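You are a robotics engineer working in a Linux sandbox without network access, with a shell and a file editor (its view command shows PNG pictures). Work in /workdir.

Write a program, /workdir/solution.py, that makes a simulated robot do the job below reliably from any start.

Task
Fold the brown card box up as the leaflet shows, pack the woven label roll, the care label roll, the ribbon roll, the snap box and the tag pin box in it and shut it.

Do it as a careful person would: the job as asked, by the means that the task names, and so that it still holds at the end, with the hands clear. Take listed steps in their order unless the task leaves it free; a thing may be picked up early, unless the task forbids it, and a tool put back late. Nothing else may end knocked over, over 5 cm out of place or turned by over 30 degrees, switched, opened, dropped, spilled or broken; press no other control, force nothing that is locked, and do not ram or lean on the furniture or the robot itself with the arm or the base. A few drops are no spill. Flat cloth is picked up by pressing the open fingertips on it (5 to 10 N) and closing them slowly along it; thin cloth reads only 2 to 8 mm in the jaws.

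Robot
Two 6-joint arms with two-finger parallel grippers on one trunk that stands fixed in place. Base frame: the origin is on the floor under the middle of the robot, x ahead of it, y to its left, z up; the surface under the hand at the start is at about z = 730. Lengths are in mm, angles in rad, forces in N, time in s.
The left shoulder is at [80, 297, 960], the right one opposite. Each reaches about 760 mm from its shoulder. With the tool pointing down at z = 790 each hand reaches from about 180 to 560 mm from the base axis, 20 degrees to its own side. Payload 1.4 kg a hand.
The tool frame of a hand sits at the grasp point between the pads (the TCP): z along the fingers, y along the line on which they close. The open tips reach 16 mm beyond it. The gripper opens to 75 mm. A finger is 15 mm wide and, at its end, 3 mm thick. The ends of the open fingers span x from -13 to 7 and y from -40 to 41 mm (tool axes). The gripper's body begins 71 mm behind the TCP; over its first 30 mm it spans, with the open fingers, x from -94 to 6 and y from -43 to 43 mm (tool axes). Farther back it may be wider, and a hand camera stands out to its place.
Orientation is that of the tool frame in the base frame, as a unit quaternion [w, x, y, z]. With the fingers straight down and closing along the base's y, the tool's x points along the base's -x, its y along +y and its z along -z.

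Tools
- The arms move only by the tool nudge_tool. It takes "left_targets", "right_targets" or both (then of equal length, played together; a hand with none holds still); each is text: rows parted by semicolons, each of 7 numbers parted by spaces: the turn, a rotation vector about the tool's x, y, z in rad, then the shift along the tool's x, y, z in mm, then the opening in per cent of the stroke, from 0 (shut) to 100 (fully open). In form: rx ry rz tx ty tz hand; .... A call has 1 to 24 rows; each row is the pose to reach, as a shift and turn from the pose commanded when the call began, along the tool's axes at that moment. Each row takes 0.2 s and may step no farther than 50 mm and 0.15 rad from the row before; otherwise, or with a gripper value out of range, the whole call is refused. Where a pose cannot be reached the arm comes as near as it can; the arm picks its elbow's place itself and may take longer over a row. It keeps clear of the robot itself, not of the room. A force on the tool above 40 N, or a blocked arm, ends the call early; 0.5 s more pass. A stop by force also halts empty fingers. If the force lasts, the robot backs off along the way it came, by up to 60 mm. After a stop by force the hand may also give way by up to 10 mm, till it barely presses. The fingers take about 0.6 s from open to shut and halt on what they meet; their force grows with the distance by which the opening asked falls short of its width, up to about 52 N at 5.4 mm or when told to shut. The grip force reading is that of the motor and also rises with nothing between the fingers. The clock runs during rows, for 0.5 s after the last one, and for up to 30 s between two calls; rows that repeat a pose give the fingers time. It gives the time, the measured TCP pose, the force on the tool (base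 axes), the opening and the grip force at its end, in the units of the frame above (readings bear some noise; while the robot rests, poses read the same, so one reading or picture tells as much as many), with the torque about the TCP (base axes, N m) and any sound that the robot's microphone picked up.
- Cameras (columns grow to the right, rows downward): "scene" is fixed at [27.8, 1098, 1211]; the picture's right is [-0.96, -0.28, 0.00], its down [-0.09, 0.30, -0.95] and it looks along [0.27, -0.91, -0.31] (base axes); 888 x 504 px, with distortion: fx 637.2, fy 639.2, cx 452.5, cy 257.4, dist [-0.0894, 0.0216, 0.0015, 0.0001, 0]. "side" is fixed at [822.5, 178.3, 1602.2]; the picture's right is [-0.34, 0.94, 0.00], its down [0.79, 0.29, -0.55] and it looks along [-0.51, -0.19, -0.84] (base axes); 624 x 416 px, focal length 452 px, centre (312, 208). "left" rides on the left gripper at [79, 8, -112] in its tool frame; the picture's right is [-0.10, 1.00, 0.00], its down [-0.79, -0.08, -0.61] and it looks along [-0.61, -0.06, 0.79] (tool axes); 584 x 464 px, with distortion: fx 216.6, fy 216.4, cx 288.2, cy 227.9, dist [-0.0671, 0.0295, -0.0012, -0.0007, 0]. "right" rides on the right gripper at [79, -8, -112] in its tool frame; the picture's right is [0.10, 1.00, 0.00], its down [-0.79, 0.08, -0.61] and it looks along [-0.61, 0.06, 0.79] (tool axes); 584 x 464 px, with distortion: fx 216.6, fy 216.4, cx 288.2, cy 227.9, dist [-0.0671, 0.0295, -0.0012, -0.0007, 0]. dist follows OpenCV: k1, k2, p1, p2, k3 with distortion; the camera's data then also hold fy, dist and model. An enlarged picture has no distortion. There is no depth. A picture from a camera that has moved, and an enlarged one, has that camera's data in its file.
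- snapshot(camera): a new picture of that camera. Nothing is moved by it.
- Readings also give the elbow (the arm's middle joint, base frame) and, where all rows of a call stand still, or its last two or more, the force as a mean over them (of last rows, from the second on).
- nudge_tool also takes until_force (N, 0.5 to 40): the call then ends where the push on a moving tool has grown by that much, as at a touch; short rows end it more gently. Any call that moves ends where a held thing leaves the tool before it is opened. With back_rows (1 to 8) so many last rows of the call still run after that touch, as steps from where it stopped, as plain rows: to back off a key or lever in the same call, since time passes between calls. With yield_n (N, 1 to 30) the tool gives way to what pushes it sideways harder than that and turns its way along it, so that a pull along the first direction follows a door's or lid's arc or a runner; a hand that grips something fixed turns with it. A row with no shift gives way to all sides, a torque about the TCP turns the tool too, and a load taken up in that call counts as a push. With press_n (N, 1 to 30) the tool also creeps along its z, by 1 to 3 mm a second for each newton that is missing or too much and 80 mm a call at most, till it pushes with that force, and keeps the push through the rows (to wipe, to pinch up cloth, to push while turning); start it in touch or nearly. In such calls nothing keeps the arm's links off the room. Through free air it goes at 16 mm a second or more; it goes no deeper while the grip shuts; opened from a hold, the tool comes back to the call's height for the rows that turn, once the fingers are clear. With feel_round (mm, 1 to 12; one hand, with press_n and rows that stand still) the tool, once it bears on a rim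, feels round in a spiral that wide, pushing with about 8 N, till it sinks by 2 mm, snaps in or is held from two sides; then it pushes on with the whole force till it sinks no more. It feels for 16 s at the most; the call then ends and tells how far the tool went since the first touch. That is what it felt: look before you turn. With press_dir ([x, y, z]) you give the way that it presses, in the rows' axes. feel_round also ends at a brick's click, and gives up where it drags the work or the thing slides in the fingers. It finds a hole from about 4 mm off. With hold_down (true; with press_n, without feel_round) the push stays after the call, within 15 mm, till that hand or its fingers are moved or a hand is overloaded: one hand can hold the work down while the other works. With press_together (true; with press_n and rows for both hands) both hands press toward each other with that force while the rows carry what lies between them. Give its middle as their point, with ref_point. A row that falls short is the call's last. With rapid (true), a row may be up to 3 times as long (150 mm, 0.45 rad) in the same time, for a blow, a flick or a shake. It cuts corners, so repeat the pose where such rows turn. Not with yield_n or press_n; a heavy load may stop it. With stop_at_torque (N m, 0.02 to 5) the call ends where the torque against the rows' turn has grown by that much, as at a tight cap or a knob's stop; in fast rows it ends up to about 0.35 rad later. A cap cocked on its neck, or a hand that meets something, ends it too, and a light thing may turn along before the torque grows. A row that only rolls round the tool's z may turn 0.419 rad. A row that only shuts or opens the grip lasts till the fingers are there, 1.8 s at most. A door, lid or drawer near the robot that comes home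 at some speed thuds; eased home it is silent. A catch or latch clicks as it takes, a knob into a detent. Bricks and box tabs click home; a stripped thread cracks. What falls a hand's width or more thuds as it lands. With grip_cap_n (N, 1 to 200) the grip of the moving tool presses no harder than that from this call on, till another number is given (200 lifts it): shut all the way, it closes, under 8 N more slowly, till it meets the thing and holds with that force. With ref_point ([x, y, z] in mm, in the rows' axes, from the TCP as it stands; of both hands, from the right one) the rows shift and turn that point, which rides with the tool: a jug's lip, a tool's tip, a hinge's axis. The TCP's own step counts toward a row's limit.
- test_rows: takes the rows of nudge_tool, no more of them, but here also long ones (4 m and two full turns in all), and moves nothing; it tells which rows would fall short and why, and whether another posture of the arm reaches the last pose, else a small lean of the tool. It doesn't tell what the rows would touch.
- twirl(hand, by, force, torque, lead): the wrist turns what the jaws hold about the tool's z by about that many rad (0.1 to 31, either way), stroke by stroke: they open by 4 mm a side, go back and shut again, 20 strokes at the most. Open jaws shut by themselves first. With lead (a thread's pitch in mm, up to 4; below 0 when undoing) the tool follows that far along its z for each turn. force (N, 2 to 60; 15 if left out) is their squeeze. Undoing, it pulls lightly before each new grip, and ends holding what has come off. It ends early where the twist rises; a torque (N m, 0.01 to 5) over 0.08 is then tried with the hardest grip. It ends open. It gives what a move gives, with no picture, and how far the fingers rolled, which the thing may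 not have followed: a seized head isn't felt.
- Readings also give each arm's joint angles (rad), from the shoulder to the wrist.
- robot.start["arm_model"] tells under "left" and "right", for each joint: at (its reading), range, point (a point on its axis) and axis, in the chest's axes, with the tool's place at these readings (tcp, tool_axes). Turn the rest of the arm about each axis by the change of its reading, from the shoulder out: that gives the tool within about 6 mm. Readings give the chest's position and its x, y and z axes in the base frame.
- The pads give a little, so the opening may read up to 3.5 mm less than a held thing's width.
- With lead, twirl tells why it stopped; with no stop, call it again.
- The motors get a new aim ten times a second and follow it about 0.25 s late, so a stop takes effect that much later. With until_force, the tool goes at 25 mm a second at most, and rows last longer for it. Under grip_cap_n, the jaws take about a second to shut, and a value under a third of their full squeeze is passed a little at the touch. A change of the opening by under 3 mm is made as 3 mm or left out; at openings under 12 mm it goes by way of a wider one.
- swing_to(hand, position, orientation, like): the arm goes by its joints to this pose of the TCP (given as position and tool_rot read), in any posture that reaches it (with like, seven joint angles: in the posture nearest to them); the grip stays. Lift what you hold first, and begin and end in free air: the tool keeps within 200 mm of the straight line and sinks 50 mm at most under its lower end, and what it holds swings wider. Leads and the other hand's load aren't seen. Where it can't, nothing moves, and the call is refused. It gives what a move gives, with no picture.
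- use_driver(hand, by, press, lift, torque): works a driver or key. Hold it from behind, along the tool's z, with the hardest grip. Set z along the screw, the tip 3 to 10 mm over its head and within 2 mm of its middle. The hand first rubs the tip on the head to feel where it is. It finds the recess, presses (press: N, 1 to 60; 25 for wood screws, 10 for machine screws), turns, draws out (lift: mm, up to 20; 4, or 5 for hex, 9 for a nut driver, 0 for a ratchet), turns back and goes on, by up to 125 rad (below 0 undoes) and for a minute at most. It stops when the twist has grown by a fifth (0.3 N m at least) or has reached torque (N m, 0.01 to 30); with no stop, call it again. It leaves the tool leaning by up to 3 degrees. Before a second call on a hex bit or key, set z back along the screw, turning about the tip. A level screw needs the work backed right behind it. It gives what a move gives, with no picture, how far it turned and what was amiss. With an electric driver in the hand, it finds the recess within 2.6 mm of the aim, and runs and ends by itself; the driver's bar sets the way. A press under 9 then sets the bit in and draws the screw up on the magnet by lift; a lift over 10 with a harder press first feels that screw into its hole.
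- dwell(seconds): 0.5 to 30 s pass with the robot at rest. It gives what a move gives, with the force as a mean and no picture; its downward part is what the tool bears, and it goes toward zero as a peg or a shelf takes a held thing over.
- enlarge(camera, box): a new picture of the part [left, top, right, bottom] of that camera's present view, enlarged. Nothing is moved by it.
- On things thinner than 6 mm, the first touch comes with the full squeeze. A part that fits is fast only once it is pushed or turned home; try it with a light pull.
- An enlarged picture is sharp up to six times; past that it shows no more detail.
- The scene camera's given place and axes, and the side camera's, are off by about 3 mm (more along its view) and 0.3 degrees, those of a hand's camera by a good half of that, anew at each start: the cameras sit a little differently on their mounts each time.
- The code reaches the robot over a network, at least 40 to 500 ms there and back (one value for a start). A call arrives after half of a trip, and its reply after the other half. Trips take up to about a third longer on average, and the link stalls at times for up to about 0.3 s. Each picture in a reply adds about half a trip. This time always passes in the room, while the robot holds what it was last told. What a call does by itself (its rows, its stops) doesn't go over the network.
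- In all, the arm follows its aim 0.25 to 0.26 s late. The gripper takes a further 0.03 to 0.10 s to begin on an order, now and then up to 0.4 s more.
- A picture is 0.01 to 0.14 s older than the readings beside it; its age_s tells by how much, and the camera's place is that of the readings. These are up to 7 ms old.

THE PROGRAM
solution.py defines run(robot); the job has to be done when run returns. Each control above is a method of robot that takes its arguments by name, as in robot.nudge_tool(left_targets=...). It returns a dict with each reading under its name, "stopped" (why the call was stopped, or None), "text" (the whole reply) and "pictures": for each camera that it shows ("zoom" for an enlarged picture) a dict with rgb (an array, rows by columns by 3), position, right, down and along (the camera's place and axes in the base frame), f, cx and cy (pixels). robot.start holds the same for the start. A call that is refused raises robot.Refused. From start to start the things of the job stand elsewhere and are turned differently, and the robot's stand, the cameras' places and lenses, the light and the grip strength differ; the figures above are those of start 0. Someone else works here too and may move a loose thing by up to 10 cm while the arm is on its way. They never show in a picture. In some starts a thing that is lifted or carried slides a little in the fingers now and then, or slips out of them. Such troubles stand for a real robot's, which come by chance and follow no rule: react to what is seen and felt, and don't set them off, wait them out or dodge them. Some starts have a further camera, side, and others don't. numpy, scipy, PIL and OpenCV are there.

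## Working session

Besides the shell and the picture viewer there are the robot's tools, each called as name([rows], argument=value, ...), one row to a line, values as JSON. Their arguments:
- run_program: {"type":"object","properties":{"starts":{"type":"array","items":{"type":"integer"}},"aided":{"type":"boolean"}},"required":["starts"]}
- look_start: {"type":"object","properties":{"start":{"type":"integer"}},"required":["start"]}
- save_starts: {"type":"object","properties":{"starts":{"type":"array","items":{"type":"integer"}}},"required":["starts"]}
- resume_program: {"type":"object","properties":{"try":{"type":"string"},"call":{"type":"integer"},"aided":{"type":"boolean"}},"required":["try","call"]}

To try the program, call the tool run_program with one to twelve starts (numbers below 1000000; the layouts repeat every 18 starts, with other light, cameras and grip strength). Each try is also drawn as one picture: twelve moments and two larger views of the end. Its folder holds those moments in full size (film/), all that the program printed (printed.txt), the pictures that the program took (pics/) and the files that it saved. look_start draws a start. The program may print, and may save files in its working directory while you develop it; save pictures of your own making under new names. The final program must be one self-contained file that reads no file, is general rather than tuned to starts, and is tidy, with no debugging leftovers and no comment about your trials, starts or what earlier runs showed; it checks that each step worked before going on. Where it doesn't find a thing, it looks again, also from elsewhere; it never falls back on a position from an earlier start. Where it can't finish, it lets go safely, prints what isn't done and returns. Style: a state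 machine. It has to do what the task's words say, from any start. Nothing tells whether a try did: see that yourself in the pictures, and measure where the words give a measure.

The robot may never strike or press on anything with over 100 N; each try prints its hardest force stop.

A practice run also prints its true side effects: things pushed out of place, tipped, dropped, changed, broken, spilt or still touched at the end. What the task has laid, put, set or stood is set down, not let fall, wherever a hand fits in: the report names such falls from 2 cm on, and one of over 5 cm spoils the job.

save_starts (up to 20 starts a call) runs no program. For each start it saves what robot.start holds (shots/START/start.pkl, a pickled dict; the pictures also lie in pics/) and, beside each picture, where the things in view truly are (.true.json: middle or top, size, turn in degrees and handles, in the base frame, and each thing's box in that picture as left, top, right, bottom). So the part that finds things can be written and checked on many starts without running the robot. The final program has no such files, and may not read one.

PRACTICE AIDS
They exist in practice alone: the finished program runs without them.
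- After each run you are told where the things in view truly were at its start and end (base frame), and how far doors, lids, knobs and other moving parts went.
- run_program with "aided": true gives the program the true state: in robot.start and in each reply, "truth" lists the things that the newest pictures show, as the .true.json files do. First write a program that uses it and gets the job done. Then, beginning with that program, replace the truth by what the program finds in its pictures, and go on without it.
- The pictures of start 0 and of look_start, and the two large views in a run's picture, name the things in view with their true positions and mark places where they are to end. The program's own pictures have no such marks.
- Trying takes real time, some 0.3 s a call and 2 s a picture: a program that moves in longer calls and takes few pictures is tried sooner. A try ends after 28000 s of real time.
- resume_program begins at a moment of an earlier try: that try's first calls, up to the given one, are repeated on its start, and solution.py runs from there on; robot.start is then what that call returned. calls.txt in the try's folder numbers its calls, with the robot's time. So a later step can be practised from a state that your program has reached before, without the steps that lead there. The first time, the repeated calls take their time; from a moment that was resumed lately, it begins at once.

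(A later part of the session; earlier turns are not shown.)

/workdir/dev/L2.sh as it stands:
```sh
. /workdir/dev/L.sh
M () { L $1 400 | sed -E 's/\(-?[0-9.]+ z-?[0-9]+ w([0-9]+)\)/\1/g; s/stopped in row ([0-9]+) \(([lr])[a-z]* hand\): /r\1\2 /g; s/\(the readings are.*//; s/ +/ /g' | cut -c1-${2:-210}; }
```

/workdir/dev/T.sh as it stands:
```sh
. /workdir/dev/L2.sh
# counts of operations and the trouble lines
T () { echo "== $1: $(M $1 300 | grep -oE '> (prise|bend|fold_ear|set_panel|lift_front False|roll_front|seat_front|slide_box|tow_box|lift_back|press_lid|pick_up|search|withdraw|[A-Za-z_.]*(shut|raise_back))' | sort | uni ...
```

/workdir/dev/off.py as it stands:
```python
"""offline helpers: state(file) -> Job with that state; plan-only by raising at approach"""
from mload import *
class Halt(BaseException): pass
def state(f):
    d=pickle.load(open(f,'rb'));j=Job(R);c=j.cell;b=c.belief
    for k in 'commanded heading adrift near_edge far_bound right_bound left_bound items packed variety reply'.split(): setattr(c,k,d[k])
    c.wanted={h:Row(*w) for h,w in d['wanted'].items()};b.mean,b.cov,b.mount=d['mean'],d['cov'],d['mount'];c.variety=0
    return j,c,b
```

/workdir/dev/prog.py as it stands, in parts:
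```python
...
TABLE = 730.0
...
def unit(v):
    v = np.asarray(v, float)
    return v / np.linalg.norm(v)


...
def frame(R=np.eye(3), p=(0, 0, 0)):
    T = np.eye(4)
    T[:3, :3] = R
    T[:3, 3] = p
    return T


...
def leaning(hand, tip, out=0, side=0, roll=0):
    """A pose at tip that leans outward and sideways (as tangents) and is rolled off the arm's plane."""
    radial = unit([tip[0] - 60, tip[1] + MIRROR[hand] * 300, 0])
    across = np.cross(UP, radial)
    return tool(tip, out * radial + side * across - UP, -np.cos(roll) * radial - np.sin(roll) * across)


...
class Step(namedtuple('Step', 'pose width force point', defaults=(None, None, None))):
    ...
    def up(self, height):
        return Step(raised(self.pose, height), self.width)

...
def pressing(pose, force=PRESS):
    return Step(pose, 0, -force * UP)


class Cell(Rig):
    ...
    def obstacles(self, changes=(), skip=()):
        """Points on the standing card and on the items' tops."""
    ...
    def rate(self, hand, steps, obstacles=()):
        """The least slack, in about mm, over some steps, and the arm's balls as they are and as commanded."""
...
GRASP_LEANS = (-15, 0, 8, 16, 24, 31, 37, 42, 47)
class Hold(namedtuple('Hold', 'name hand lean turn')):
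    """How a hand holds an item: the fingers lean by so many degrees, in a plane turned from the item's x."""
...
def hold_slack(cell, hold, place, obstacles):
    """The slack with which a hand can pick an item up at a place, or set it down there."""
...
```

run_program(starts=[60,64,65,66,67,68,69,71])

```text
start 60: the program ran to its end; ended at 1349 s after 701 calls; force stops 0; side effects: none; picture: runs/127_start60/film.png
truly, at the start (base frame, mm): brown card box middle [326.0, 84.0, 731.0], turned 149.0 degrees; woven label roll middle [503.0, -229.0, 739.0], turned -2.0 degrees; brown card box inside top [325.0, 82.0, 733.0], turned 149.0 degrees; care label roll middle [425.0, -132.0, 740.0], turned 92.0 degrees; ribbon roll middle [532.0, -12.0, 738.0], turned 151.0 degrees; snap box middle [551.0, 72.0, 740.0], turned 71.0 degrees; tag pin box middle [546.0, 265.0, 740.0], turned -179.0 degrees; brown card box front wall middle [372.0, 160.0, 731.0], turned to -0.0 degrees (shut 90.0, open 0.0); brown card box right side middle [224.0, 144.0, 731.0], turned to 0.0 degrees (shut 90.0, open 0.0); brown card box right front ear middle [271.0, 223.0, 731.0], turned to -0.0 degrees (shut 90.0, open 0.0); brown card box wall top middle [385.0, 183.0, 731.0], turned to -0.0 degrees (shut 90.0, open 0.0); brown card box inner wall middle [398.0, 205.0, 731.0], turned to -0.0 degrees (shut 90.0, open 0.0); brown card box back wall middle [281.0, 7.0, 731.0], turned to -0.0 degrees (shut 90.0, open 0.0); brown card box right back ear middle [179.0, 68.0, 731.0], turned to 0.0 degrees (shut 90.0, open 0.0); brown card box left side middle [429.0, 23.0, 731.0], turned to 0.0 degrees (shut 90.0, open 0.0); brown card box left front ear middle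 [476.0, 102.0, 731.0], turned to -0.0 degrees (shut 90.0, open 0.0)
truly, at the end (base frame, mm): brown card box middle [376.0, 29.0, 731.0], turned -176.0 degrees; woven label roll middle [320.0, 1.0, 742.0], turned 17.0 degrees; brown card box inside top [376.0, 27.0, 733.0], turned -176.0 degrees; care label roll middle [376.0, 2.0, 743.0], turned -99.0 degrees; ribbon roll middle [433.0, 6.0, 741.0], turned 93.0 degrees; snap box middle [333.0, 55.0, 743.0], turned 3.0 degrees; tag pin box middle [408.0, 57.0, 743.0], turned -176.0 degrees; small square tray middle [270.0, 410.0, 741.0], turned -90.0 degrees; thread reel middle [315.0, 520.0, 757.0], turned 90.0 degrees; folded yellow t-shirt middle [475.0, 450.0, 761.0], turned -89.0 degrees; brown card box wall top middle [372.0, 92.0, 777.0], turned to 88.4 degrees (shut 90.0, open 0.0); folded yellow t-shirt middle [485.0, 454.0, 740.0], turned -91.0 degrees; brown card box right front ear middle [304.0, 88.0, 754.0], turned to 89.6 degrees (shut 90.0, open 0.0); brown card box front wall middle [372.0, 96.0, 754.0], turned to 89.4 degrees (shut 90.0, open 0.0); brown card box inner wall middle [372.0, 89.0, 755.0], turned to 91.0 degrees (shut 90.0, open 0.0); brown card box lid flap middle [372.0, 84.0, 752.0], turned to 83.8 degrees (shut 90.0, open 0.0)
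truly, parts that move: brown card box front wall turns from 90 (shut) to 0 (open) degrees: -0 at the start, -0.3 to 90.9 on the way, 89.4 at the end; brown card box right side turns from 90 (shut) to 0 (open) degrees: 0 at the start, 0 to 161.4 on the way, 90.8 at the end; brown card box right front ear turns from 90 (shut) to 0 (open) degrees: -0 at the start, -78.9 to 166.2 on the way, 89.6 at the end; brown card box wall top turns from 90 (shut) to 0 (open) degrees: -0 at the start, -0.1 to 98.9 on the way, 88.4 at the end; brown card box inner wall turns from 90 (shut) to 0 (open) degrees: -0 at the start, -0.7 to 111 on the way, 91 at the end; brown card box back wall turns from 90 (shut) to 0 (open) degrees: -0 at the start, -1.5 to 90.7 on the way, 87.4 at the end; brown card box right back ear turns from 90 (shut) to 0 (open) degrees: 0 at the start, -78.9 to 171.7 on the way, 89.5 at the end; brown card box left side turns from 90 (shut) to 0 (open) degrees: 0 at the start, 0 to 148.6 on the way, 90.1 at the end
clear: stopped: stopped in row 3 (left hand): the held thing left the tool; the commanded pose is now the measured one
The box is folded, packed and shut.

start 64: the program ran to its end; ended at 1520 s after 840 calls; force stops 0; side effects: none; picture: runs/127_start64/film.png
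truly, at the start (base frame, mm): brown card box middle [418.0, -44.0, 731.0], turned 176.0 degrees; woven label roll middle [628.0, -319.0, 739.0], turned -4.0 degrees; brown card box inside top [418.0, -46.0, 733.0], turned 176.0 degrees; care label roll middle [598.0, -217.0, 740.0], turned 139.0 degrees; ribbon roll middle [644.0, 24.0, 738.0], turned -57.0 degrees; snap box middle [565.0, 168.0, 740.0], turned 119.0 degrees; tag pin box middle [660.0, 167.0, 740.0], turned 49.0 degrees; brown card box right lid wing middle [296.0, -212.0, 731.0], turned to 0.0 degrees (shut 90.0, open 0.0); brown card box lid middle [405.0, -217.0, 731.0], turned to -0.0 degrees (shut 90.0, open 0.0); brown card box right back ear middle [293.0, -124.0, 731.0], turned to 0.0 degrees (shut 90.0, open 0.0); brown card box lid flap middle [399.0, -296.0, 731.0], turned to 0.0 degrees (shut 90.0, open 0.0); brown card box back wall middle [411.0, -133.0, 731.0], turned to -0.0 degrees (shut 90.0, open 0.0); brown card box right side middle [299.0, -35.0, 731.0], turned to 0.0 degrees (shut 90.0, open 0.0); brown card box left lid wing middle [513.0, -228.0, 731.0], turned to 0.0 degrees (shut 90.0, open 0.0); spare label bundle middle [385.0, 472.0, 742.0], turned -84.0 degrees; brown card box left back ear middle [530.0, -141.0, 731.0], turned to 0.0 degrees (shut 90.0, open 0.0)
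truly, at the end (base frame, mm): brown card box middle [394.0, 22.0, 731.0], turned -177.0 degrees; brown card box inside top [394.0, 20.0, 733.0], turned -177.0 degrees; care label roll middle [448.0, -3.0, 743.0], turned 110.0 degrees; tag pin box middle [426.0, 49.0, 743.0], turned 2.0 degrees; small square tray middle [420.0, 360.0, 741.0], turned -90.0 degrees; spare label bundle middle [385.0, 472.0, 742.0], turned -84.0 degrees; thread reel middle [465.0, 470.0, 757.0], turned 90.0 degrees; brown card box wall top middle [391.0, 86.0, 777.0], turned to 89.3 degrees (shut 90.0, open 0.0); brown card box right front ear middle [323.0, 82.0, 754.0], turned to 89.6 degrees (shut 90.0, open 0.0); brown card box front wall middle [391.0, 89.0, 754.0], turned to 89.3 degrees (shut 90.0, open 0.0); brown card box inner wall middle [391.0, 82.0, 755.0], turned to 89.8 degrees (shut 90.0, open 0.0); brown card box lid flap middle [391.0, 77.0, 754.0], turned to 84.8 degrees (shut 90.0, open 0.0); brown card box right back ear middle [326.0, -45.0, 754.0], turned to 89.6 degrees (shut 90.0, open 0.0); brown card box back wall middle [397.0, -45.0, 754.0], turned to 87.3 degrees (shut 90.0, open 0.0); brown card box right side middle [298.0, 18.0, 754.0], turned to 90.2 degrees (shut 90.0, open 0.0); brown card box right lid wing middle [302.0, 13.0, 757.0], turned to 89.8 degrees (shut 90.0, open 0.0)
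truly, parts that move: brown card box right lid wing turns from 90 (shut) to 0 (open) degrees: 0 at the start, 0 to 172 on the way, 89.8 at the end; brown card box lid turns from 90 (shut) to 0 (open) degrees: -0 at the start, -3.8 to 94.8 on the way, 94.8 at the end; brown card box right back ear turns from 90 (shut) to 0 (open) degrees: 0 at the start, -34.3 to 170.8 on the way, 89.6 at the end; brown card box lid flap turns from 90 (shut) to 0 (open) degrees: 0 at the start, 0 to 120.2 on the way, 84.8 at the end; brown card box back wall turns from 90 (shut) to 0 (open) degrees: -0 at the start, -1 to 90.6 on the way, 87.3 at the end; brown card box right side turns from 90 (shut) to 0 (open) degrees: 0 at the start, 0 to 151 on the way, 90.2 at the end; brown card box left lid wing turns from 90 (shut) to 0 (open) degrees: 0 at the start, 0 to 172 on the way, 94.7 at the end; brown card box left back ear turns from 90 (shut) to 0 (open) degrees: 0 at the start, -10.3 to 156.5 on the way, 89.4 at the end
sides: the left hand cannot reach [495.  84. 814.]
pack: the care label roll has moved
pack: the fingers did not get round the snap box
The box is folded, packed and shut.

start 65: the program ran to its end; ended at 1306 s after 742 calls; force stops 0; side effects: none; picture: runs/127_start65/film.png
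truly, at the start (base frame, mm): brown card box middle [371.0, 12.0, 731.0], turned -30.0 degrees; woven label roll middle [589.0, -211.0, 739.0], turned 108.0 degrees; brown card box inside top [372.0, 13.0, 733.0], turned -30.0 degrees; care label roll middle [623.0, -112.0, 740.0], turned -11.0 degrees; ribbon roll middle [588.0, 33.0, 738.0], turned -110.0 degrees; snap box middle [656.0, 255.0, 740.0], turned 94.0 degrees; tag pin box middle [681.0, 132.0, 740.0], turned -29.0 degrees; brown card box left back ear middle [312.0, 148.0, 731.0], turned to 0.0 degrees (shut 90.0, open 0.0); brown card box inner wall middle [301.0, -110.0, 731.0], turned to 0.0 degrees (shut 90.0, open 0.0); brown card box wall top middle [314.0, -88.0, 731.0], turned to -0.0 degrees (shut 90.0, open 0.0); brown card box front wall middle [327.0, -66.0, 731.0], turned to -0.0 degrees (shut 90.0, open 0.0); brown card box left side middle [268.0, 71.0, 731.0], turned to 0.0 degrees (shut 90.0, open 0.0); brown card box left lid wing middle [365.0, 218.0, 731.0], turned to 0.0 degrees (shut 90.0, open 0.0); brown card box back wall middle [416.0, 89.0, 731.0], turned to -0.0 degrees (shut 90.0, open 0.0); brown card box right front ear middle [429.0, -127.0, 731.0], turned to -0.0 degrees (shut 90.0, open 0.0); brown card box left front ear middle [222.0, -9.0, 731.0], turned to -0.0 degrees (shut 90.0, open 0.0)
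truly, at the end (base frame, mm): brown card box middle [384.0, -33.0, 731.0], turned -5.0 degrees; woven label roll middle [383.0, -8.0, 742.0], turned 135.0 degrees; brown card box inside top [384.0, -32.0, 733.0], turned -5.0 degrees; care label roll middle [332.0, -4.0, 743.0], turned 122.0 degrees; ribbon roll middle [442.0, -12.0, 741.0], turned -122.0 degrees; snap box middle [341.0, -57.0, 743.0], turned -1.0 degrees; tag pin box middle [414.0, -61.0, 743.0], turned -179.0 degrees; small square tray middle [320.0, 410.0, 741.0], turned -90.0 degrees; thread reel middle [365.0, 520.0, 757.0], turned 90.0 degrees; spare label bundle middle [285.0, 522.0, 742.0], turned -84.0 degrees; brown card box wall top middle [378.0, -97.0, 777.0], turned to 86.5 degrees (shut 90.0, open 0.0); brown card box left front ear middle [311.0, -91.0, 753.0], turned to 89.6 degrees (shut 90.0, open 0.0); brown card box front wall middle [378.0, -100.0, 754.0], turned to 89.4 degrees (shut 90.0, open 0.0); brown card box inner wall middle [379.0, -93.0, 755.0], turned to 92.6 degrees (shut 90.0, open 0.0); folded yellow t-shirt middle [525.0, 451.0, 761.0], turned -89.0 degrees; brown card box lid flap middle [379.0, -88.0, 752.0], turned to 84.0 degrees (shut 90.0, open 0.0)
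truly, parts that move: brown card box left back ear turns from 90 (shut) to 0 (open) degrees: 0 at the start, -78.4 to 166.9 on the way, 89.5 at the end; brown card box inner wall turns from 90 (shut) to 0 (open) degrees: 0 at the start, -1.4 to 112.5 on the way, 92.6 at the end; brown card box wall top turns from 90 (shut) to 0 (open) degrees: -0 at the start, -0.1 to 99.2 on the way, 86.5 at the end; brown card box front wall turns from 90 (shut) to 0 (open) degrees: -0 at the start, -0.2 to 91.1 on the way, 89.4 at the end; brown card box left side turns from 90 (shut) to 0 (open) degrees: 0 at the start, 0 to 160.9 on the way, 91.4 at the end; brown card box left lid wing turns from 90 (shut) to 0 (open) degrees: 0 at the start, 0 to 172 on the way, 89.8 at the end; brown card box back wall turns from 90 (shut) to 0 (open) degrees: -0 at the start, -13.2 to 90.6 on the way, 87.4 at the end; brown card box right front ear turns from 90 (shut) to 0 (open) degrees: -0 at the start, -24.2 to 163.5 on the way, 89.6 at the end
pack: stopped: stopped in row 6 (left hand): the held thing left the tool; the commanded pose is now the measured one
The box is folded, packed and shut.

start 66: the program ran to its end; ended at 1244 s after 604 calls; force stops 0; side effects: none; picture: runs/127_start66/film.png
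truly, at the start (base frame, mm): brown card box middle [439.0, -25.0, 731.0], turned -158.0 degrees; woven label roll middle [709.0, -210.0, 739.0], turned -125.0 degrees; brown card box inside top [440.0, -27.0, 733.0], turned -158.0 degrees; care label roll middle [714.0, -290.0, 740.0], turned -98.0 degrees; ribbon roll middle [704.0, -82.0, 738.0], turned 87.0 degrees; snap box middle [688.0, 78.0, 740.0], turned -137.0 degrees; tag pin box middle [585.0, 214.0, 740.0], turned 155.0 degrees; spare label bundle middle [385.0, 472.0, 742.0], turned -84.0 degrees; thread reel middle [465.0, 470.0, 757.0], turned 90.0 degrees; brown card box right back ear middle [361.0, -152.0, 731.0], turned to 0.0 degrees (shut 90.0, open 0.0); brown card box right lid wing middle [403.0, -229.0, 731.0], turned to 0.0 degrees (shut 90.0, open 0.0); small square tray middle [420.0, 360.0, 741.0], turned -90.0 degrees; brown card box right side middle [328.0, -70.0, 731.0], turned to 0.0 degrees (shut 90.0, open 0.0); brown card box back wall middle [472.0, -108.0, 731.0], turned to -0.0 degrees (shut 90.0, open 0.0); brown card box lid middle [503.0, -186.0, 731.0], turned to -0.0 degrees (shut 90.0, open 0.0); brown card box lid flap middle [533.0, -260.0, 731.0], turned to 0.0 degrees (shut 90.0, open 0.0)
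truly, at the end (base frame, mm): brown card box middle [387.0, 25.0, 731.0], turned -180.0 degrees; woven label roll middle [385.0, -2.0, 742.0], turned -122.0 degrees; brown card box inside top [387.0, 23.0, 733.0], turned -180.0 degrees; care label roll middle [438.0, -1.0, 743.0], turned -126.0 degrees; ribbon roll middle [704.0, -82.0, 738.0], turned 87.0 degrees; snap box middle [688.0, 78.0, 740.0], turned -137.0 degrees; tag pin box middle [585.0, 214.0, 740.0], turned 155.0 degrees; brown card box lid flap middle [388.0, -149.0, 871.0], turned to 63.4 degrees (shut 90.0, open 0.0); brown card box right lid wing middle [296.0, -106.0, 821.0], turned to 89.9 degrees (shut 90.0, open 0.0); small square tray middle [420.0, 360.0, 741.0], turned -90.0 degrees; brown card box lid middle [388.0, -116.0, 808.0], turned to 6.3 degrees (shut 90.0, open 0.0); spare label bundle middle [385.0, 472.0, 742.0], turned -84.0 degrees; thread reel middle [465.0, 470.0, 757.0], turned 90.0 degrees; brown card box wall top middle [386.0, 88.0, 777.0], turned to 87.8 degrees (shut 90.0, open 0.0); brown card box right front ear middle [318.0, 87.0, 754.0], turned to 89.6 degrees (shut 90.0, open 0.0); brown card box left lid wing middle [477.0, -104.0, 821.0], turned to 99.8 degrees (shut 90.0, open 0.0)
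truly, parts that move: brown card box right back ear turns from 90 (shut) to 0 (open) degrees: 0 at the start, -29.1 to 172 on the way, 95.1 at the end; brown card box right lid wing turns from 90 (shut) to 0 (open) degrees: 0 at the start, 0 to 172 on the way, 89.9 at the end; brown card box right side turns from 90 (shut) to 0 (open) degrees: 0 at the start, 0 to 150 on the way, 89.3 at the end; brown card box back wall turns from 90 (shut) to 0 (open) degrees: -0 at the start, -1.6 to 55.6 on the way, 42.6 at the end; brown card box lid turns from 90 (shut) to 0 (open) degrees: -0 at the start, -5 to 19.8 on the way, 6.3 at the end; brown card box lid flap turns from 90 (shut) to 0 (open) degrees: 0 at the start, 0 to 122.8 on the way, 63.4 at the end; brown card box left front ear turns from 90 (shut) to 0 (open) degrees: -0 at the start, -31.7 to 146 on the way, 89.6 at the end; brown card box wall top turns from 90 (shut) to 0 (open) degrees: -0 at the start, -0.1 to 99 on the way, 87.8 at the end
pack: the right hand cannot reach [699. -67. 784.]
pack: no way to move the ribbon roll was found
pack: no way to pack the ribbon roll was found
pack: no way to move the ribbon roll was found
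pack: no way to move the ribbon roll was found
pack: no way to pack the ribbon roll was found
pack: no way to move the ribbon roll was found
pack: no way to move the ribbon roll was found
pack: no way to pack the ribbon roll was found
Not done: could not pack the ribbon roll (state pack). The lid is open. Still to pack: ribbon roll, snap box, tag pin box.

start 67: the program ran to its end; ended at 1214 s after 707 calls; force stops 0; side effects: none; picture: runs/127_start67/film.png
truly, at the start (base frame, mm): brown card box middle [278.0, -134.0, 731.0], turned -155.0 degrees; woven label roll middle [571.0, -136.0, 739.0], turned 99.0 degrees; brown card box inside top [279.0, -135.0, 733.0], turned -155.0 degrees; care label roll middle [538.0, -352.0, 740.0], turned -56.0 degrees; ribbon roll middle [423.0, 27.0, 738.0], turned -85.0 degrees; snap box middle [470.0, -67.0, 740.0], turned -7.0 degrees; tag pin box middle [499.0, 50.0, 740.0], turned 158.0 degrees; thread reel middle [315.0, 470.0, 757.0], turned 90.0 degrees; small square tray middle [270.0, 360.0, 741.0], turned -90.0 degrees; brown card box back wall middle [316.0, -215.0, 731.0], turned to -0.0 degrees (shut 90.0, open 0.0); spare label bundle middle [235.0, 472.0, 742.0], turned -84.0 degrees; brown card box lid middle [352.0, -291.0, 731.0], turned to -0.0 degrees (shut 90.0, open 0.0); brown card box left back ear middle [423.0, -163.0, 731.0], turned to 0.0 degrees (shut 90.0, open 0.0); brown card box left lid wing middle [451.0, -247.0, 731.0], turned to 0.0 degrees (shut 90.0, open 0.0); folded yellow t-shirt middle [475.0, 400.0, 761.0], turned -89.0 degrees; brown card box right back ear middle [208.0, -264.0, 731.0], turned to 0.0 degrees (shut 90.0, open 0.0)
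truly, at the end (base frame, mm): brown card box middle [388.0, 29.0, 731.0], turned -175.0 degrees; woven label roll middle [334.0, -1.0, 742.0], turned 72.0 degrees; brown card box inside top [388.0, 27.0, 733.0], turned -175.0 degrees; care label roll middle [389.0, 2.0, 743.0], turned -23.0 degrees; ribbon roll middle [442.0, 8.0, 741.0], turned -126.0 degrees; snap box middle [346.0, 47.0, 743.0], turned 2.0 degrees; tag pin box middle [420.0, 61.0, 743.0], turned -175.0 degrees; small square tray middle [270.0, 360.0, 741.0], turned -90.0 degrees; thread reel middle [315.0, 470.0, 757.0], turned 90.0 degrees; spare label bundle middle [235.0, 472.0, 742.0], turned -84.0 degrees; folded yellow t-shirt middle [475.0, 400.0, 761.0], turned -89.0 degrees; folded yellow t-shirt middle [485.0, 404.0, 740.0], turned -91.0 degrees; brown card box wall top middle [382.0, 92.0, 777.0], turned to 88.3 degrees (shut 90.0, open 0.0); brown card box front wall middle [382.0, 95.0, 754.0], turned to 89.4 degrees (shut 90.0, open 0.0); brown card box inner wall middle [383.0, 88.0, 755.0], turned to 91.0 degrees (shut 90.0, open 0.0); brown card box lid flap middle [383.0, 84.0, 752.0], turned to 83.6 degrees (shut 90.0, open 0.0)
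truly, parts that move: brown card box back wall turns from 90 (shut) to 0 (open) degrees: -0 at the start, -1 to 90.6 on the way, 87.4 at the end; brown card box lid turns from 90 (shut) to 0 (open) degrees: -0 at the start, -4.9 to 95.7 on the way, 95.7 at the end; brown card box left back ear turns from 90 (shut) to 0 (open) degrees: 0 at the start, -13.7 to 161.8 on the way, 89.4 at the end; brown card box left lid wing turns from 90 (shut) to 0 (open) degrees: 0 at the start, 0 to 172 on the way, 94.6 at the end; brown card box right back ear turns from 90 (shut) to 0 (open) degrees: 0 at the start, -27.1 to 166.2 on the way, 89.4 at the end; brown card box left front ear turns from 90 (shut) to 0 (open) degrees: -0 at the start, -30.2 to 152.3 on the way, 89.6 at the end; brown card box left side turns from 90 (shut) to 0 (open) degrees: 0 at the start, 0 to 150.1 on the way, 90.5 at the end; brown card box lid flap turns from 90 (shut) to 0 (open) degrees: 0 at the start, 0 to 124.3 on the way, 83.6 at the end
pack: stopped: stopped in row 7 (right hand): the held thing left the tool; the commanded pose is now the measured one
The box is folded, packed and shut.

start 68: the program ran to its end; ended at 1455 s after 709 calls; force stops 0; side effects: none; picture: runs/127_start68/film.png
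truly, at the start (base frame, mm): brown card box middle [438.0, 232.0, 731.0], turned 145.0 degrees; woven label roll middle [521.0, -42.0, 739.0], turned 133.0 degrees; brown card box inside top [437.0, 230.0, 733.0], turned 145.0 degrees; care label roll middle [673.0, -36.0, 740.0], turned 174.0 degrees; ribbon roll middle [642.0, 33.0, 738.0], turned -100.0 degrees; snap box middle [622.0, 107.0, 740.0], turned -33.0 degrees; tag pin box middle [628.0, 394.0, 740.0], turned -8.0 degrees; brown card box lid flap middle [292.0, 25.0, 731.0], turned to 0.0 degrees (shut 90.0, open 0.0); brown card box left lid wing middle [425.0, 25.0, 731.0], turned to 0.0 degrees (shut 90.0, open 0.0); brown card box lid middle [338.0, 90.0, 731.0], turned to -0.0 degrees (shut 90.0, open 0.0); brown card box left back ear middle [484.0, 91.0, 731.0], turned to 0.0 degrees (shut 90.0, open 0.0); spare label bundle middle [335.0, 622.0, 742.0], turned -84.0 degrees; small square tray middle [370.0, 510.0, 741.0], turned -90.0 degrees; brown card box right lid wing middle [247.0, 151.0, 731.0], turned to 0.0 degrees (shut 90.0, open 0.0); brown card box back wall middle [386.0, 159.0, 731.0], turned to -0.0 degrees (shut 90.0, open 0.0); thread reel middle [415.0, 620.0, 757.0], turned 90.0 degrees
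truly, at the end (base frame, mm): brown card box middle [384.0, 31.0, 731.0], turned -177.0 degrees; woven label roll middle [326.0, 3.0, 742.0], turned -120.0 degrees; brown card box inside top [384.0, 29.0, 733.0], turned -177.0 degrees; care label roll middle [381.0, 1.0, 743.0], turned 162.0 degrees; ribbon roll middle [438.0, 6.0, 741.0], turned -128.0 degrees; snap box middle [343.0, 59.0, 743.0], turned 6.0 degrees; small square tray middle [370.0, 510.0, 741.0], turned -90.0 degrees; brown card box wall top middle [381.0, 94.0, 777.0], turned to 88.8 degrees (shut 90.0, open 0.0); brown card box right front ear middle [313.0, 91.0, 754.0], turned to 89.6 degrees (shut 90.0, open 0.0); brown card box front wall middle [381.0, 98.0, 754.0], turned to 89.3 degrees (shut 90.0, open 0.0); brown card box inner wall middle [381.0, 91.0, 755.0], turned to 90.3 degrees (shut 90.0, open 0.0); brown card box lid flap middle [381.0, 86.0, 752.0], turned to 84.1 degrees (shut 90.0, open 0.0); brown card box left front ear middle [449.0, 98.0, 754.0], turned to 89.6 degrees (shut 90.0, open 0.0); brown card box right back ear middle [317.0, -36.0, 754.0], turned to 89.5 degrees (shut 90.0, open 0.0); spare label bundle middle [335.0, 622.0, 742.0], turned -84.0 degrees; brown card box right side middle [288.0, 26.0, 754.0], turned to 90.3 degrees (shut 90.0, open 0.0)
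truly, parts that move: brown card box lid flap turns from 90 (shut) to 0 (open) degrees: 0 at the start, 0 to 127.4 on the way, 84.1 at the end; brown card box left lid wing turns from 90 (shut) to 0 (open) degrees: 0 at the start, 0 to 172 on the way, 95.8 at the end; brown card box lid turns from 90 (shut) to 0 (open) degrees: -0 at the start, -0.3 to 95.5 on the way, 95.5 at the end; brown card box left back ear turns from 90 (shut) to 0 (open) degrees: 0 at the start, -25.4 to 156.7 on the way, 89.4 at the end; brown card box right lid wing turns from 90 (shut) to 0 (open) degrees: 0 at the start, 0 to 172 on the way, 89.5 at the end; brown card box back wall turns from 90 (shut) to 0 (open) degrees: -0 at the start, -1.5 to 90.6 on the way, 87.4 at the end; brown card box front wall turns from 90 (shut) to 0 (open) degrees: -0 at the start, -0.2 to 90.7 on the way, 89.3 at the end; brown card box wall top turns from 90 (shut) to 0 (open) degrees: -0 at the start, -0.3 to 98.9 on the way, 88.8 at the end
The box is folded, packed and shut.

start 69: the program ran to its end; ended at 1388 s after 848 calls; force stops 0; side effects: none; picture: runs/127_start69/film.png
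truly, at the start (base frame, mm): brown card box middle [483.0, 127.0, 731.0], turned 164.0 degrees; woven label roll middle [568.0, -239.0, 739.0], turned 81.0 degrees; brown card box inside top [482.0, 126.0, 733.0], turned 164.0 degrees; care label roll middle [622.0, -61.0, 740.0], turned 75.0 degrees; ribbon roll middle [673.0, 123.0, 738.0], turned 0.0 degrees; snap box middle [687.0, 231.0, 740.0], turned 176.0 degrees; tag pin box middle [679.0, 311.0, 740.0], turned 26.0 degrees; brown card box right lid wing middle [329.0, -11.0, 731.0], turned to 0.0 degrees (shut 90.0, open 0.0); brown card box lid flap middle [412.0, -115.0, 731.0], turned to 0.0 degrees (shut 90.0, open 0.0); brown card box lid middle [434.0, -39.0, 731.0], turned to -0.0 degrees (shut 90.0, open 0.0); brown card box right front ear middle [394.0, 249.0, 731.0], turned to -0.0 degrees (shut 90.0, open 0.0); brown card box right side middle [368.0, 161.0, 731.0], turned to 0.0 degrees (shut 90.0, open 0.0); brown card box right back ear middle [344.0, 75.0, 731.0], turned to 0.0 degrees (shut 90.0, open 0.0); brown card box back wall middle [458.0, 42.0, 731.0], turned to -0.0 degrees (shut 90.0, open 0.0); brown card box front wall middle [508.0, 213.0, 731.0], turned to -0.0 degrees (shut 90.0, open 0.0); brown card box left lid wing middle [538.0, -72.0, 731.0], turned to 0.0 degrees (shut 90.0, open 0.0)
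truly, at the end (base frame, mm): brown card box middle [384.0, 29.0, 731.0], turned -175.0 degrees; brown card box inside top [384.0, 27.0, 733.0], turned -175.0 degrees; care label roll middle [380.0, -4.0, 743.0], turned 115.0 degrees; ribbon roll middle [441.0, 5.0, 741.0], turned -42.0 degrees; snap box middle [341.0, 53.0, 743.0], turned 4.0 degrees; tag pin box middle [418.0, 60.0, 743.0], turned 5.0 degrees; small square tray middle [420.0, 460.0, 741.0], turned -90.0 degrees; brown card box wall top middle [379.0, 92.0, 777.0], turned to 87.5 degrees (shut 90.0, open 0.0); brown card box right front ear middle [311.0, 87.0, 754.0], turned to 89.6 degrees (shut 90.0, open 0.0); brown card box front wall middle [379.0, 96.0, 754.0], turned to 89.4 degrees (shut 90.0, open 0.0); brown card box inner wall middle [379.0, 89.0, 755.0], turned to 91.7 degrees (shut 90.0, open 0.0); brown card box lid flap middle [380.0, 84.0, 752.0], turned to 83.8 degrees (shut 90.0, open 0.0); spare label bundle middle [385.0, 572.0, 742.0], turned -84.0 degrees; brown card box left front ear middle [446.0, 98.0, 753.0], turned to 89.6 degrees (shut 90.0, open 0.0); brown card box right back ear middle [319.0, -40.0, 754.0], turned to 89.5 degrees (shut 90.0, open 0.0); thread reel middle [465.0, 570.0, 757.0], turned 90.0 degrees
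truly, parts that move: brown card box right lid wing turns from 90 (shut) to 0 (open) degrees: 0 at the start, 0 to 172 on the way, 90 at the end; brown card box lid flap turns from 90 (shut) to 0 (open) degrees: 0 at the start, 0 to 122.6 on the way, 83.8 at the end; brown card box lid turns from 90 (shut) to 0 (open) degrees: -0 at the start, -0.5 to 95.6 on the way, 95.6 at the end; brown card box right front ear turns from 90 (shut) to 0 (open) degrees: -0 at the start, -27 to 169.3 on the way, 89.6 at the end; brown card box right side turns from 90 (shut) to 0 (open) degrees: 0 at the start, 0 to 149 on the way, 90.5 at the end; brown card box right back ear turns from 90 (shut) to 0 (open) degrees: 0 at the start, -27.2 to 170 on the way, 89.5 at the end; brown card box back wall turns from 90 (shut) to 0 (open) degrees: -0 at the start, -1 to 90.6 on the way, 87.4 at the end; brown card box front wall turns from 90 (shut) to 0 (open) degrees: -0 at the start, -0.2 to 91.1 on the way, 89.4 at the end
sides: the box has moved
pack: stopped: stopped in row 17 (right hand): the held thing left the tool; the commanded pose is now the measured one
The box is folded, packed and shut.

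start 71: the program ran to its end; ended at 1228 s after 687 calls; force stops 1, the hardest at 40 N; side effects: none; picture: runs/127_start71/film.png
truly, at the start (base frame, mm): brown card box middle [355.0, 145.0, 731.0], turned 142.0 degrees; woven label roll middle [613.0, -75.0, 739.0], turned -128.0 degrees; brown card box inside top [354.0, 143.0, 733.0], turned 142.0 degrees; care label roll middle [530.0, -44.0, 740.0], turned -51.0 degrees; ribbon roll middle [609.0, 67.0, 738.0], turned 117.0 degrees; snap box middle [645.0, 278.0, 740.0], turned -101.0 degrees; tag pin box middle [503.0, 312.0, 740.0], turned -7.0 degrees; brown card box left lid wing middle [333.0, -61.0, 731.0], turned to 0.0 degrees (shut 90.0, open 0.0); brown card box left back ear middle [394.0, 2.0, 731.0], turned to 0.0 degrees (shut 90.0, open 0.0); brown card box lid middle [249.0, 8.0, 731.0], turned to -0.0 degrees (shut 90.0, open 0.0); brown card box lid flap middle [200.0, -55.0, 731.0], turned to 0.0 degrees (shut 90.0, open 0.0); spare label bundle middle [285.0, 572.0, 742.0], turned -84.0 degrees; brown card box back wall middle [300.0, 74.0, 731.0], turned to -0.0 degrees (shut 90.0, open 0.0); small square tray middle [320.0, 460.0, 741.0], turned -90.0 degrees; thread reel middle [365.0, 570.0, 757.0], turned 90.0 degrees; brown card box left side middle [449.0, 71.0, 731.0], turned to 0.0 degrees (shut 90.0, open 0.0)
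truly, at the end (base frame, mm): brown card box middle [385.0, 33.0, 731.0], turned -176.0 degrees; woven label roll middle [387.0, 7.0, 742.0], turned -138.0 degrees; brown card box inside top [385.0, 31.0, 733.0], turned -176.0 degrees; care label roll middle [330.0, 2.0, 743.0], turned -63.0 degrees; ribbon roll middle [441.0, 13.0, 741.0], turned 121.0 degrees; snap box middle [341.0, 58.0, 743.0], turned -174.0 degrees; tag pin box middle [419.0, 61.0, 743.0], turned 4.0 degrees; small square tray middle [320.0, 460.0, 741.0], turned -90.0 degrees; brown card box wall top middle [380.0, 96.0, 777.0], turned to 88.5 degrees (shut 90.0, open 0.0); brown card box right front ear middle [312.0, 91.0, 754.0], turned to 89.6 degrees (shut 90.0, open 0.0); brown card box front wall middle [380.0, 100.0, 754.0], turned to 89.3 degrees (shut 90.0, open 0.0); thread reel middle [365.0, 570.0, 757.0], turned 90.0 degrees; brown card box inner wall middle [380.0, 92.0, 755.0], turned to 90.6 degrees (shut 90.0, open 0.0); spare label bundle middle [285.0, 572.0, 742.0], turned -84.0 degrees; brown card box lid flap middle [381.0, 88.0, 752.0], turned to 83.9 degrees (shut 90.0, open 0.0); brown card box left front ear middle [448.0, 101.0, 754.0], turned to 89.6 degrees (shut 90.0, open 0.0)
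truly, parts that move: brown card box left lid wing turns from 90 (shut) to 0 (open) degrees: 0 at the start, 0 to 172 on the way, 94.6 at the end; brown card box left back ear turns from 90 (shut) to 0 (open) degrees: 0 at the start, -15.1 to 163.4 on the way, 89.4 at the end; brown card box lid turns from 90 (shut) to 0 (open) degrees: -0 at the start, -0.5 to 95.7 on the way, 95.7 at the end; brown card box lid flap turns from 90 (shut) to 0 (open) degrees: 0 at the start, 0 to 111.7 on the way, 83.9 at the end; brown card box back wall turns from 90 (shut) to 0 (open) degrees: -0 at the start, -1 to 90.6 on the way, 87.4 at the end; brown card box left side turns from 90 (shut) to 0 (open) degrees: 0 at the start, 0 to 150.1 on the way, 90.1 at the end; brown card box wall top turns from 90 (shut) to 0 (open) degrees: -0 at the start, -0.1 to 98.9 on the way, 88.5 at the end; brown card box inner wall turns from 90 (shut) to 0 (open) degrees: -0 at the start, -1.2 to 108.4 on the way, 90.6 at the end
ears: stopped: stopped in row 3 (right hand): the force on the tool passed its limit at 40 N (the readings are from after the stop); the commanded pose is now the measured one
The box is folded, packed and shut.
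```

```bash
cd /workdir && cp solution.py v/checkpoint1.py; . dev/T.sh; M runs/126_start46 260 | sed -E 's/LOOK@[0-9]+ [01][.0-9]* \([01][.0-9]*\) ?//g' | grep -B7 -A8 "did not get round"; grep -n "def leaning" -A8 src/1_base.py; grep -n "JOINT_LOW" src/1_base.py | head -3; grep -n "def solve_arm" -A22 src/1_base.py
```

```text
> set_down way n7 zmax33 s25 to [538 103 730]
[916]hold ribbon roll slot (left,24,0) s1
> pick_up (ribbon roll,left,24,0) ITEM@919 rr 2.09 [-11 1] 0 ITEM@921 rr 2.01 [-11 0] 0
> set_down None way n12 zmax62 s15 to [326 -1 733] [-9.7 1.6 0.5] rr [56 24] 380,25,183 ITEM@938 wlr 2.09 [-11 1] 0 ITEM@938 clr 3.14 [-10 2] 0 ITEM@938 rr 2.15 [-10 2] 0 ITEM@938 wlr 1.77 [-10 2] 0 ITEM@938 clr 3.77 [-10 2] 0 ITEM@938 r
[938]hold snap box slot (left,37,3.14) s-7
hold snap box spot (left,47,4.71) s12
> pick_up (snap box,left,47,4.71) ITEM@941 sb 1.51 [-9 2] 0.5 ITEM@943 sb 1.47 [-11 1] -1
pack: the fingers did not get round the snap box
> withdraw 381,26,183 
[952]hold snap box slot (left,37,3.14) s-7
hold snap box spot (left,37,3.14) s12
> pick_up (snap box,left,37,3.14)
> set_down way n6 zmax34 s18 to [538 67 730]
[968]hold snap box slot (left,24,4.71) s14
> pick_up (snap box,left,24,4.71) ITEM@971 sb 1.48 [-9 2] -1.5 ITEM@973 sb 1.46 [-9 1] -4.5
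> set_down None way n10 zmax62 s25 to [342 51 733] [-10.9 0.9 0 ] sb [38 -27] 381,26,183 ITEM@990 wlr 2.1 [-9 3] 0 ITEM@990 clr 3.02 [-9 3] 0 ITEM@990 rr 2.16 [-10 3] 0 ITEM@990 sb 1.47 [-10 2] 0.5 ITEM@990 wlr 1.76 [-9 3] 0 ITEM@990 clr 3
60:def leaning(hand,tip,out=0,side=0,roll=0):
61-    """A pose at tip that leans outward and sideways (as tangents) and is rolled off the arm's plane."""
62-    radial=unit([tip[0]-60,tip[1]+MIRROR[hand]*300,0]);across=np.cross(UP,radial)
63-    return tool(tip,out*radial+side*across-UP,-np.cos(roll)*radial-np.sin(roll)*across)
64-"§ Arm model"
65-JOINT_LOW=np.array([-2.583,-1.536,0.035,-1.536,0.035,-2.059])
66-JOINT_HIGH=np.array([3.019,2.059,3.054,1.536,3.107,2.059])
67-STIFFNESS=np.array([80,80,80,10,10,10.0])
68-FRICTION=np.array([7.3,6.5,6.5,14,13.5,13])/1000
65:JOINT_LOW=np.array([-2.583,-1.536,0.035,-1.536,0.035,-2.059])
98:def joint_margin(q): return -9 if q is None else min((q-JOINT_LOW).min(),(JOINT_HIGH-q).min())
85:def solve_arm(hand,T):
86-    """Joint angles for a tool pose, or None if it is out of reach."""
87-    m=MIRROR[hand];wrist=T[:3,3]-T[:3,:3]@FLANGE-[60,-m*300,960.0]
88-    yaw=np.arctan2(wrist[1],wrist[0]);R=rot_z(-yaw)@T[:3,:3]
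89-    pitch=(np.arctan2(R[0,2],R[2,2])+np.pi/4)%(2*np.pi)-np.pi/4
90-    tilt=-np.arcsin(np.clip(R[1,2],-1,1));rest=rot_x(-tilt)@rot_y(-pitch)@R
91-    out=np.hypot(wrist[0],wrist[1])-20-WRIST*np.sin(pitch);up=wrist[2]-WRIST*np.cos(pitch)
92-    cosine=(out**2+up**2-UPPER_ARM**2-FOREARM**2)/(2*UPPER_ARM*FOREARM)
93-    if abs(cosine)>1: return None
94-    elbow=np.arccos(cosine)
95-    lift=np.arctan2(out,up)-np.arctan2(FOREARM*np.sin(elbow),UPPER_ARM+FOREARM*cosine)
96-    roll=np.arctan2(rest[1,0],rest[0,0])
97-    return np.array([m*yaw,lift,elbow+0.24,pitch-lift-elbow-0.24,np.pi/2+m*tilt,m*roll])
98-def joint_margin(q): return -9 if q is None else min((q-JOINT_LOW).min(),(JOINT_HIGH-q).min())
99-def point_jacobian(hand,q,point):
100-    _,points,axes=arm_chain(hand,q);return np.cross(axes,point-points).T
101-def compliance(hand,q,point):
102-    """How far a point of the hand gives way, in mm per newton."""
103-    J=point_jacobian(hand,q,point);return J/STIFFNESS@J.T/1000
104-def load_torques(hand,q,wrench):
105-    T,points,axes=arm_chain(hand,q)
106-    return np.cross(axes,T[:3,3]-points)@wrench[:3]/1000+axes@wrench[3:]
107-def weight_torques(hand,q):
```

View /workdir/runs/127_start64/film.png

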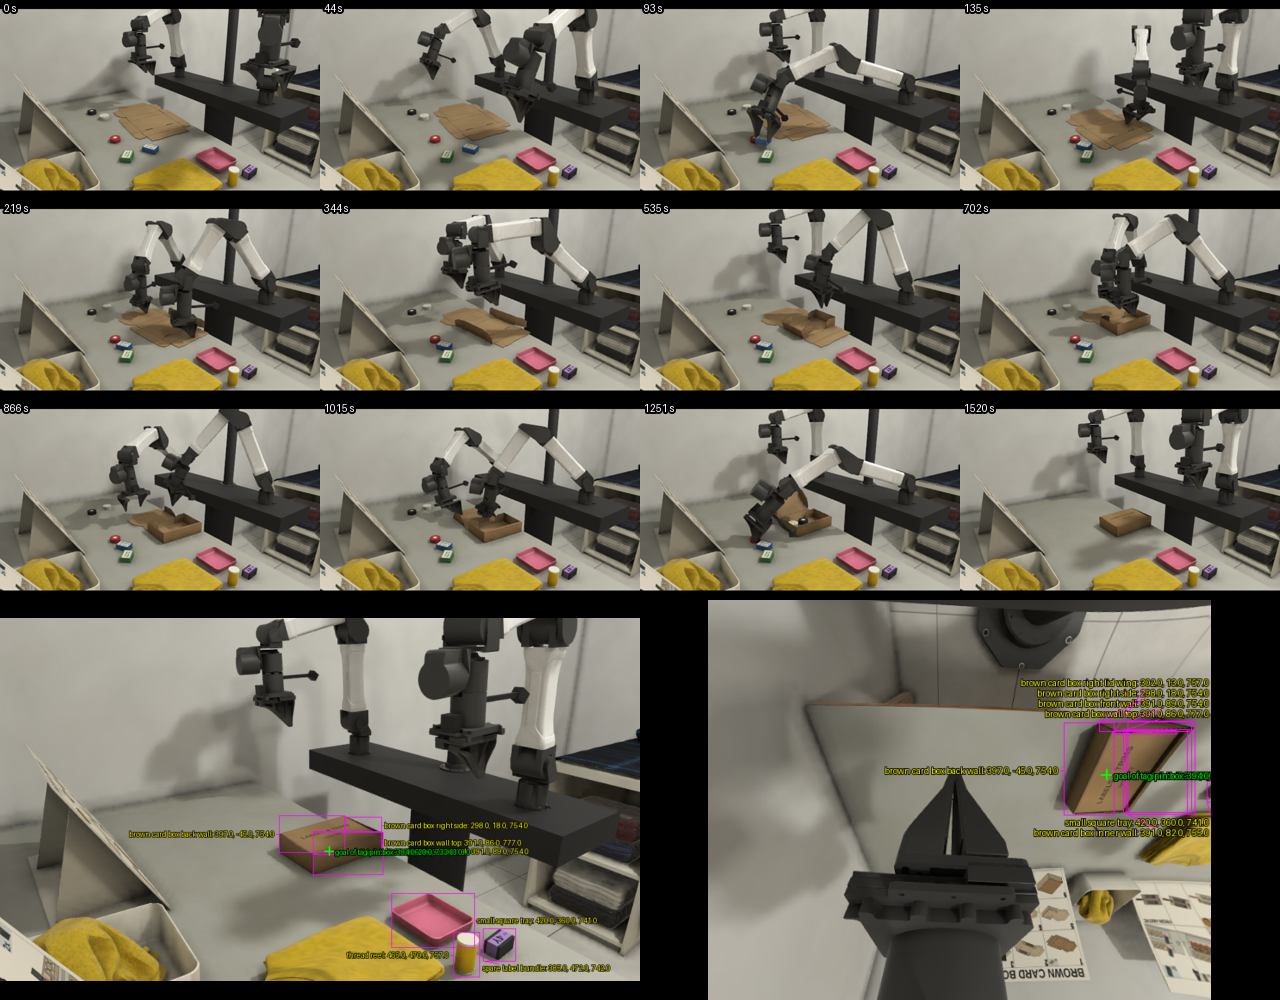

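```bash
cd /workdir && python3 build.py dev calls=1200 >/dev/null; cd dev; cat > x.py <<'EOF'
from off import *
j,c,b=state('/workdir/runs/126_start46/s0900.pkl');c.far_bound=820;c.items={}
for x in(660,680,700,720,740,760):
    place=frame(p=[x,-82,TABLE]);c.items={'ribbon roll':place};obst=c.obstacles(skip=['ribbon roll'])
    hs=max((hold_slack(c,Hold('ribbon roll','right',l,np.radians(t)),place,obst),l) for l in GRASP_LEANS for t in range(0,360,15))
    res=[]
    for out,roll in product((0.6,0.9,1.2,1.5,1.9,2.3),np.linspace(-1.9,1.9,13)):
        rad=unit([x-60,218,0]);tip=place[:3,3]+[0,0,17]-8*rad
        st=[pressing(leaning('right',tip-d*rad,out,0,roll),5) for d in(0,70)];st+=[s.up(55) for s in st]
        res.append((round(c.rate('right',st,obst)[0]),out,round(roll,1)))
    print(x,'%.0f'%np.hypot(x-60,218),'hold %.0f %d'%hs,sorted(res)[::-1][:4])
EOF
python3 x.py
```

```text
660 638 hold 14 47 [(25, 0.6, np.float64(-1.9)), (23, 0.6, np.float64(-1.6)), (21, 0.9, np.float64(0.6)), (19, 0.6, np.float64(1.6))]
680 657 hold 14 47 [(25, 0.9, np.float64(0.9)), (25, 0.9, np.float64(-1.6)), (25, 0.9, np.float64(-1.9)), (23, 0.9, np.float64(0.6))]
700 676 hold 2 47 [(25, 0.9, np.float64(-1.6)), (25, 0.9, np.float64(-1.9)), (23, 1.2, np.float64(0.3)), (23, 1.2, np.float64(-1.6))]
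720 695 hold -99 47 [(25, 1.2, np.float64(-1.3)), (21, 1.2, np.float64(-1.6)), (19, 0.9, np.float64(1.9)), (19, 0.9, np.float64(-1.9))]
740 714 hold -99 47 [(20, 1.2, np.float64(-1.9)), (17, 1.2, np.float64(-1.6)), (16, 1.5, np.float64(-0.6)), (16, 1.5, np.float64(-1.0))]
760 733 hold -99 47 [(15, 1.5, np.float64(-1.9)), (14, 1.9, np.float64(-1.0)), (14, 1.9, np.float64(-1.3)), (12, 1.9, np.float64(-0.6))]
```

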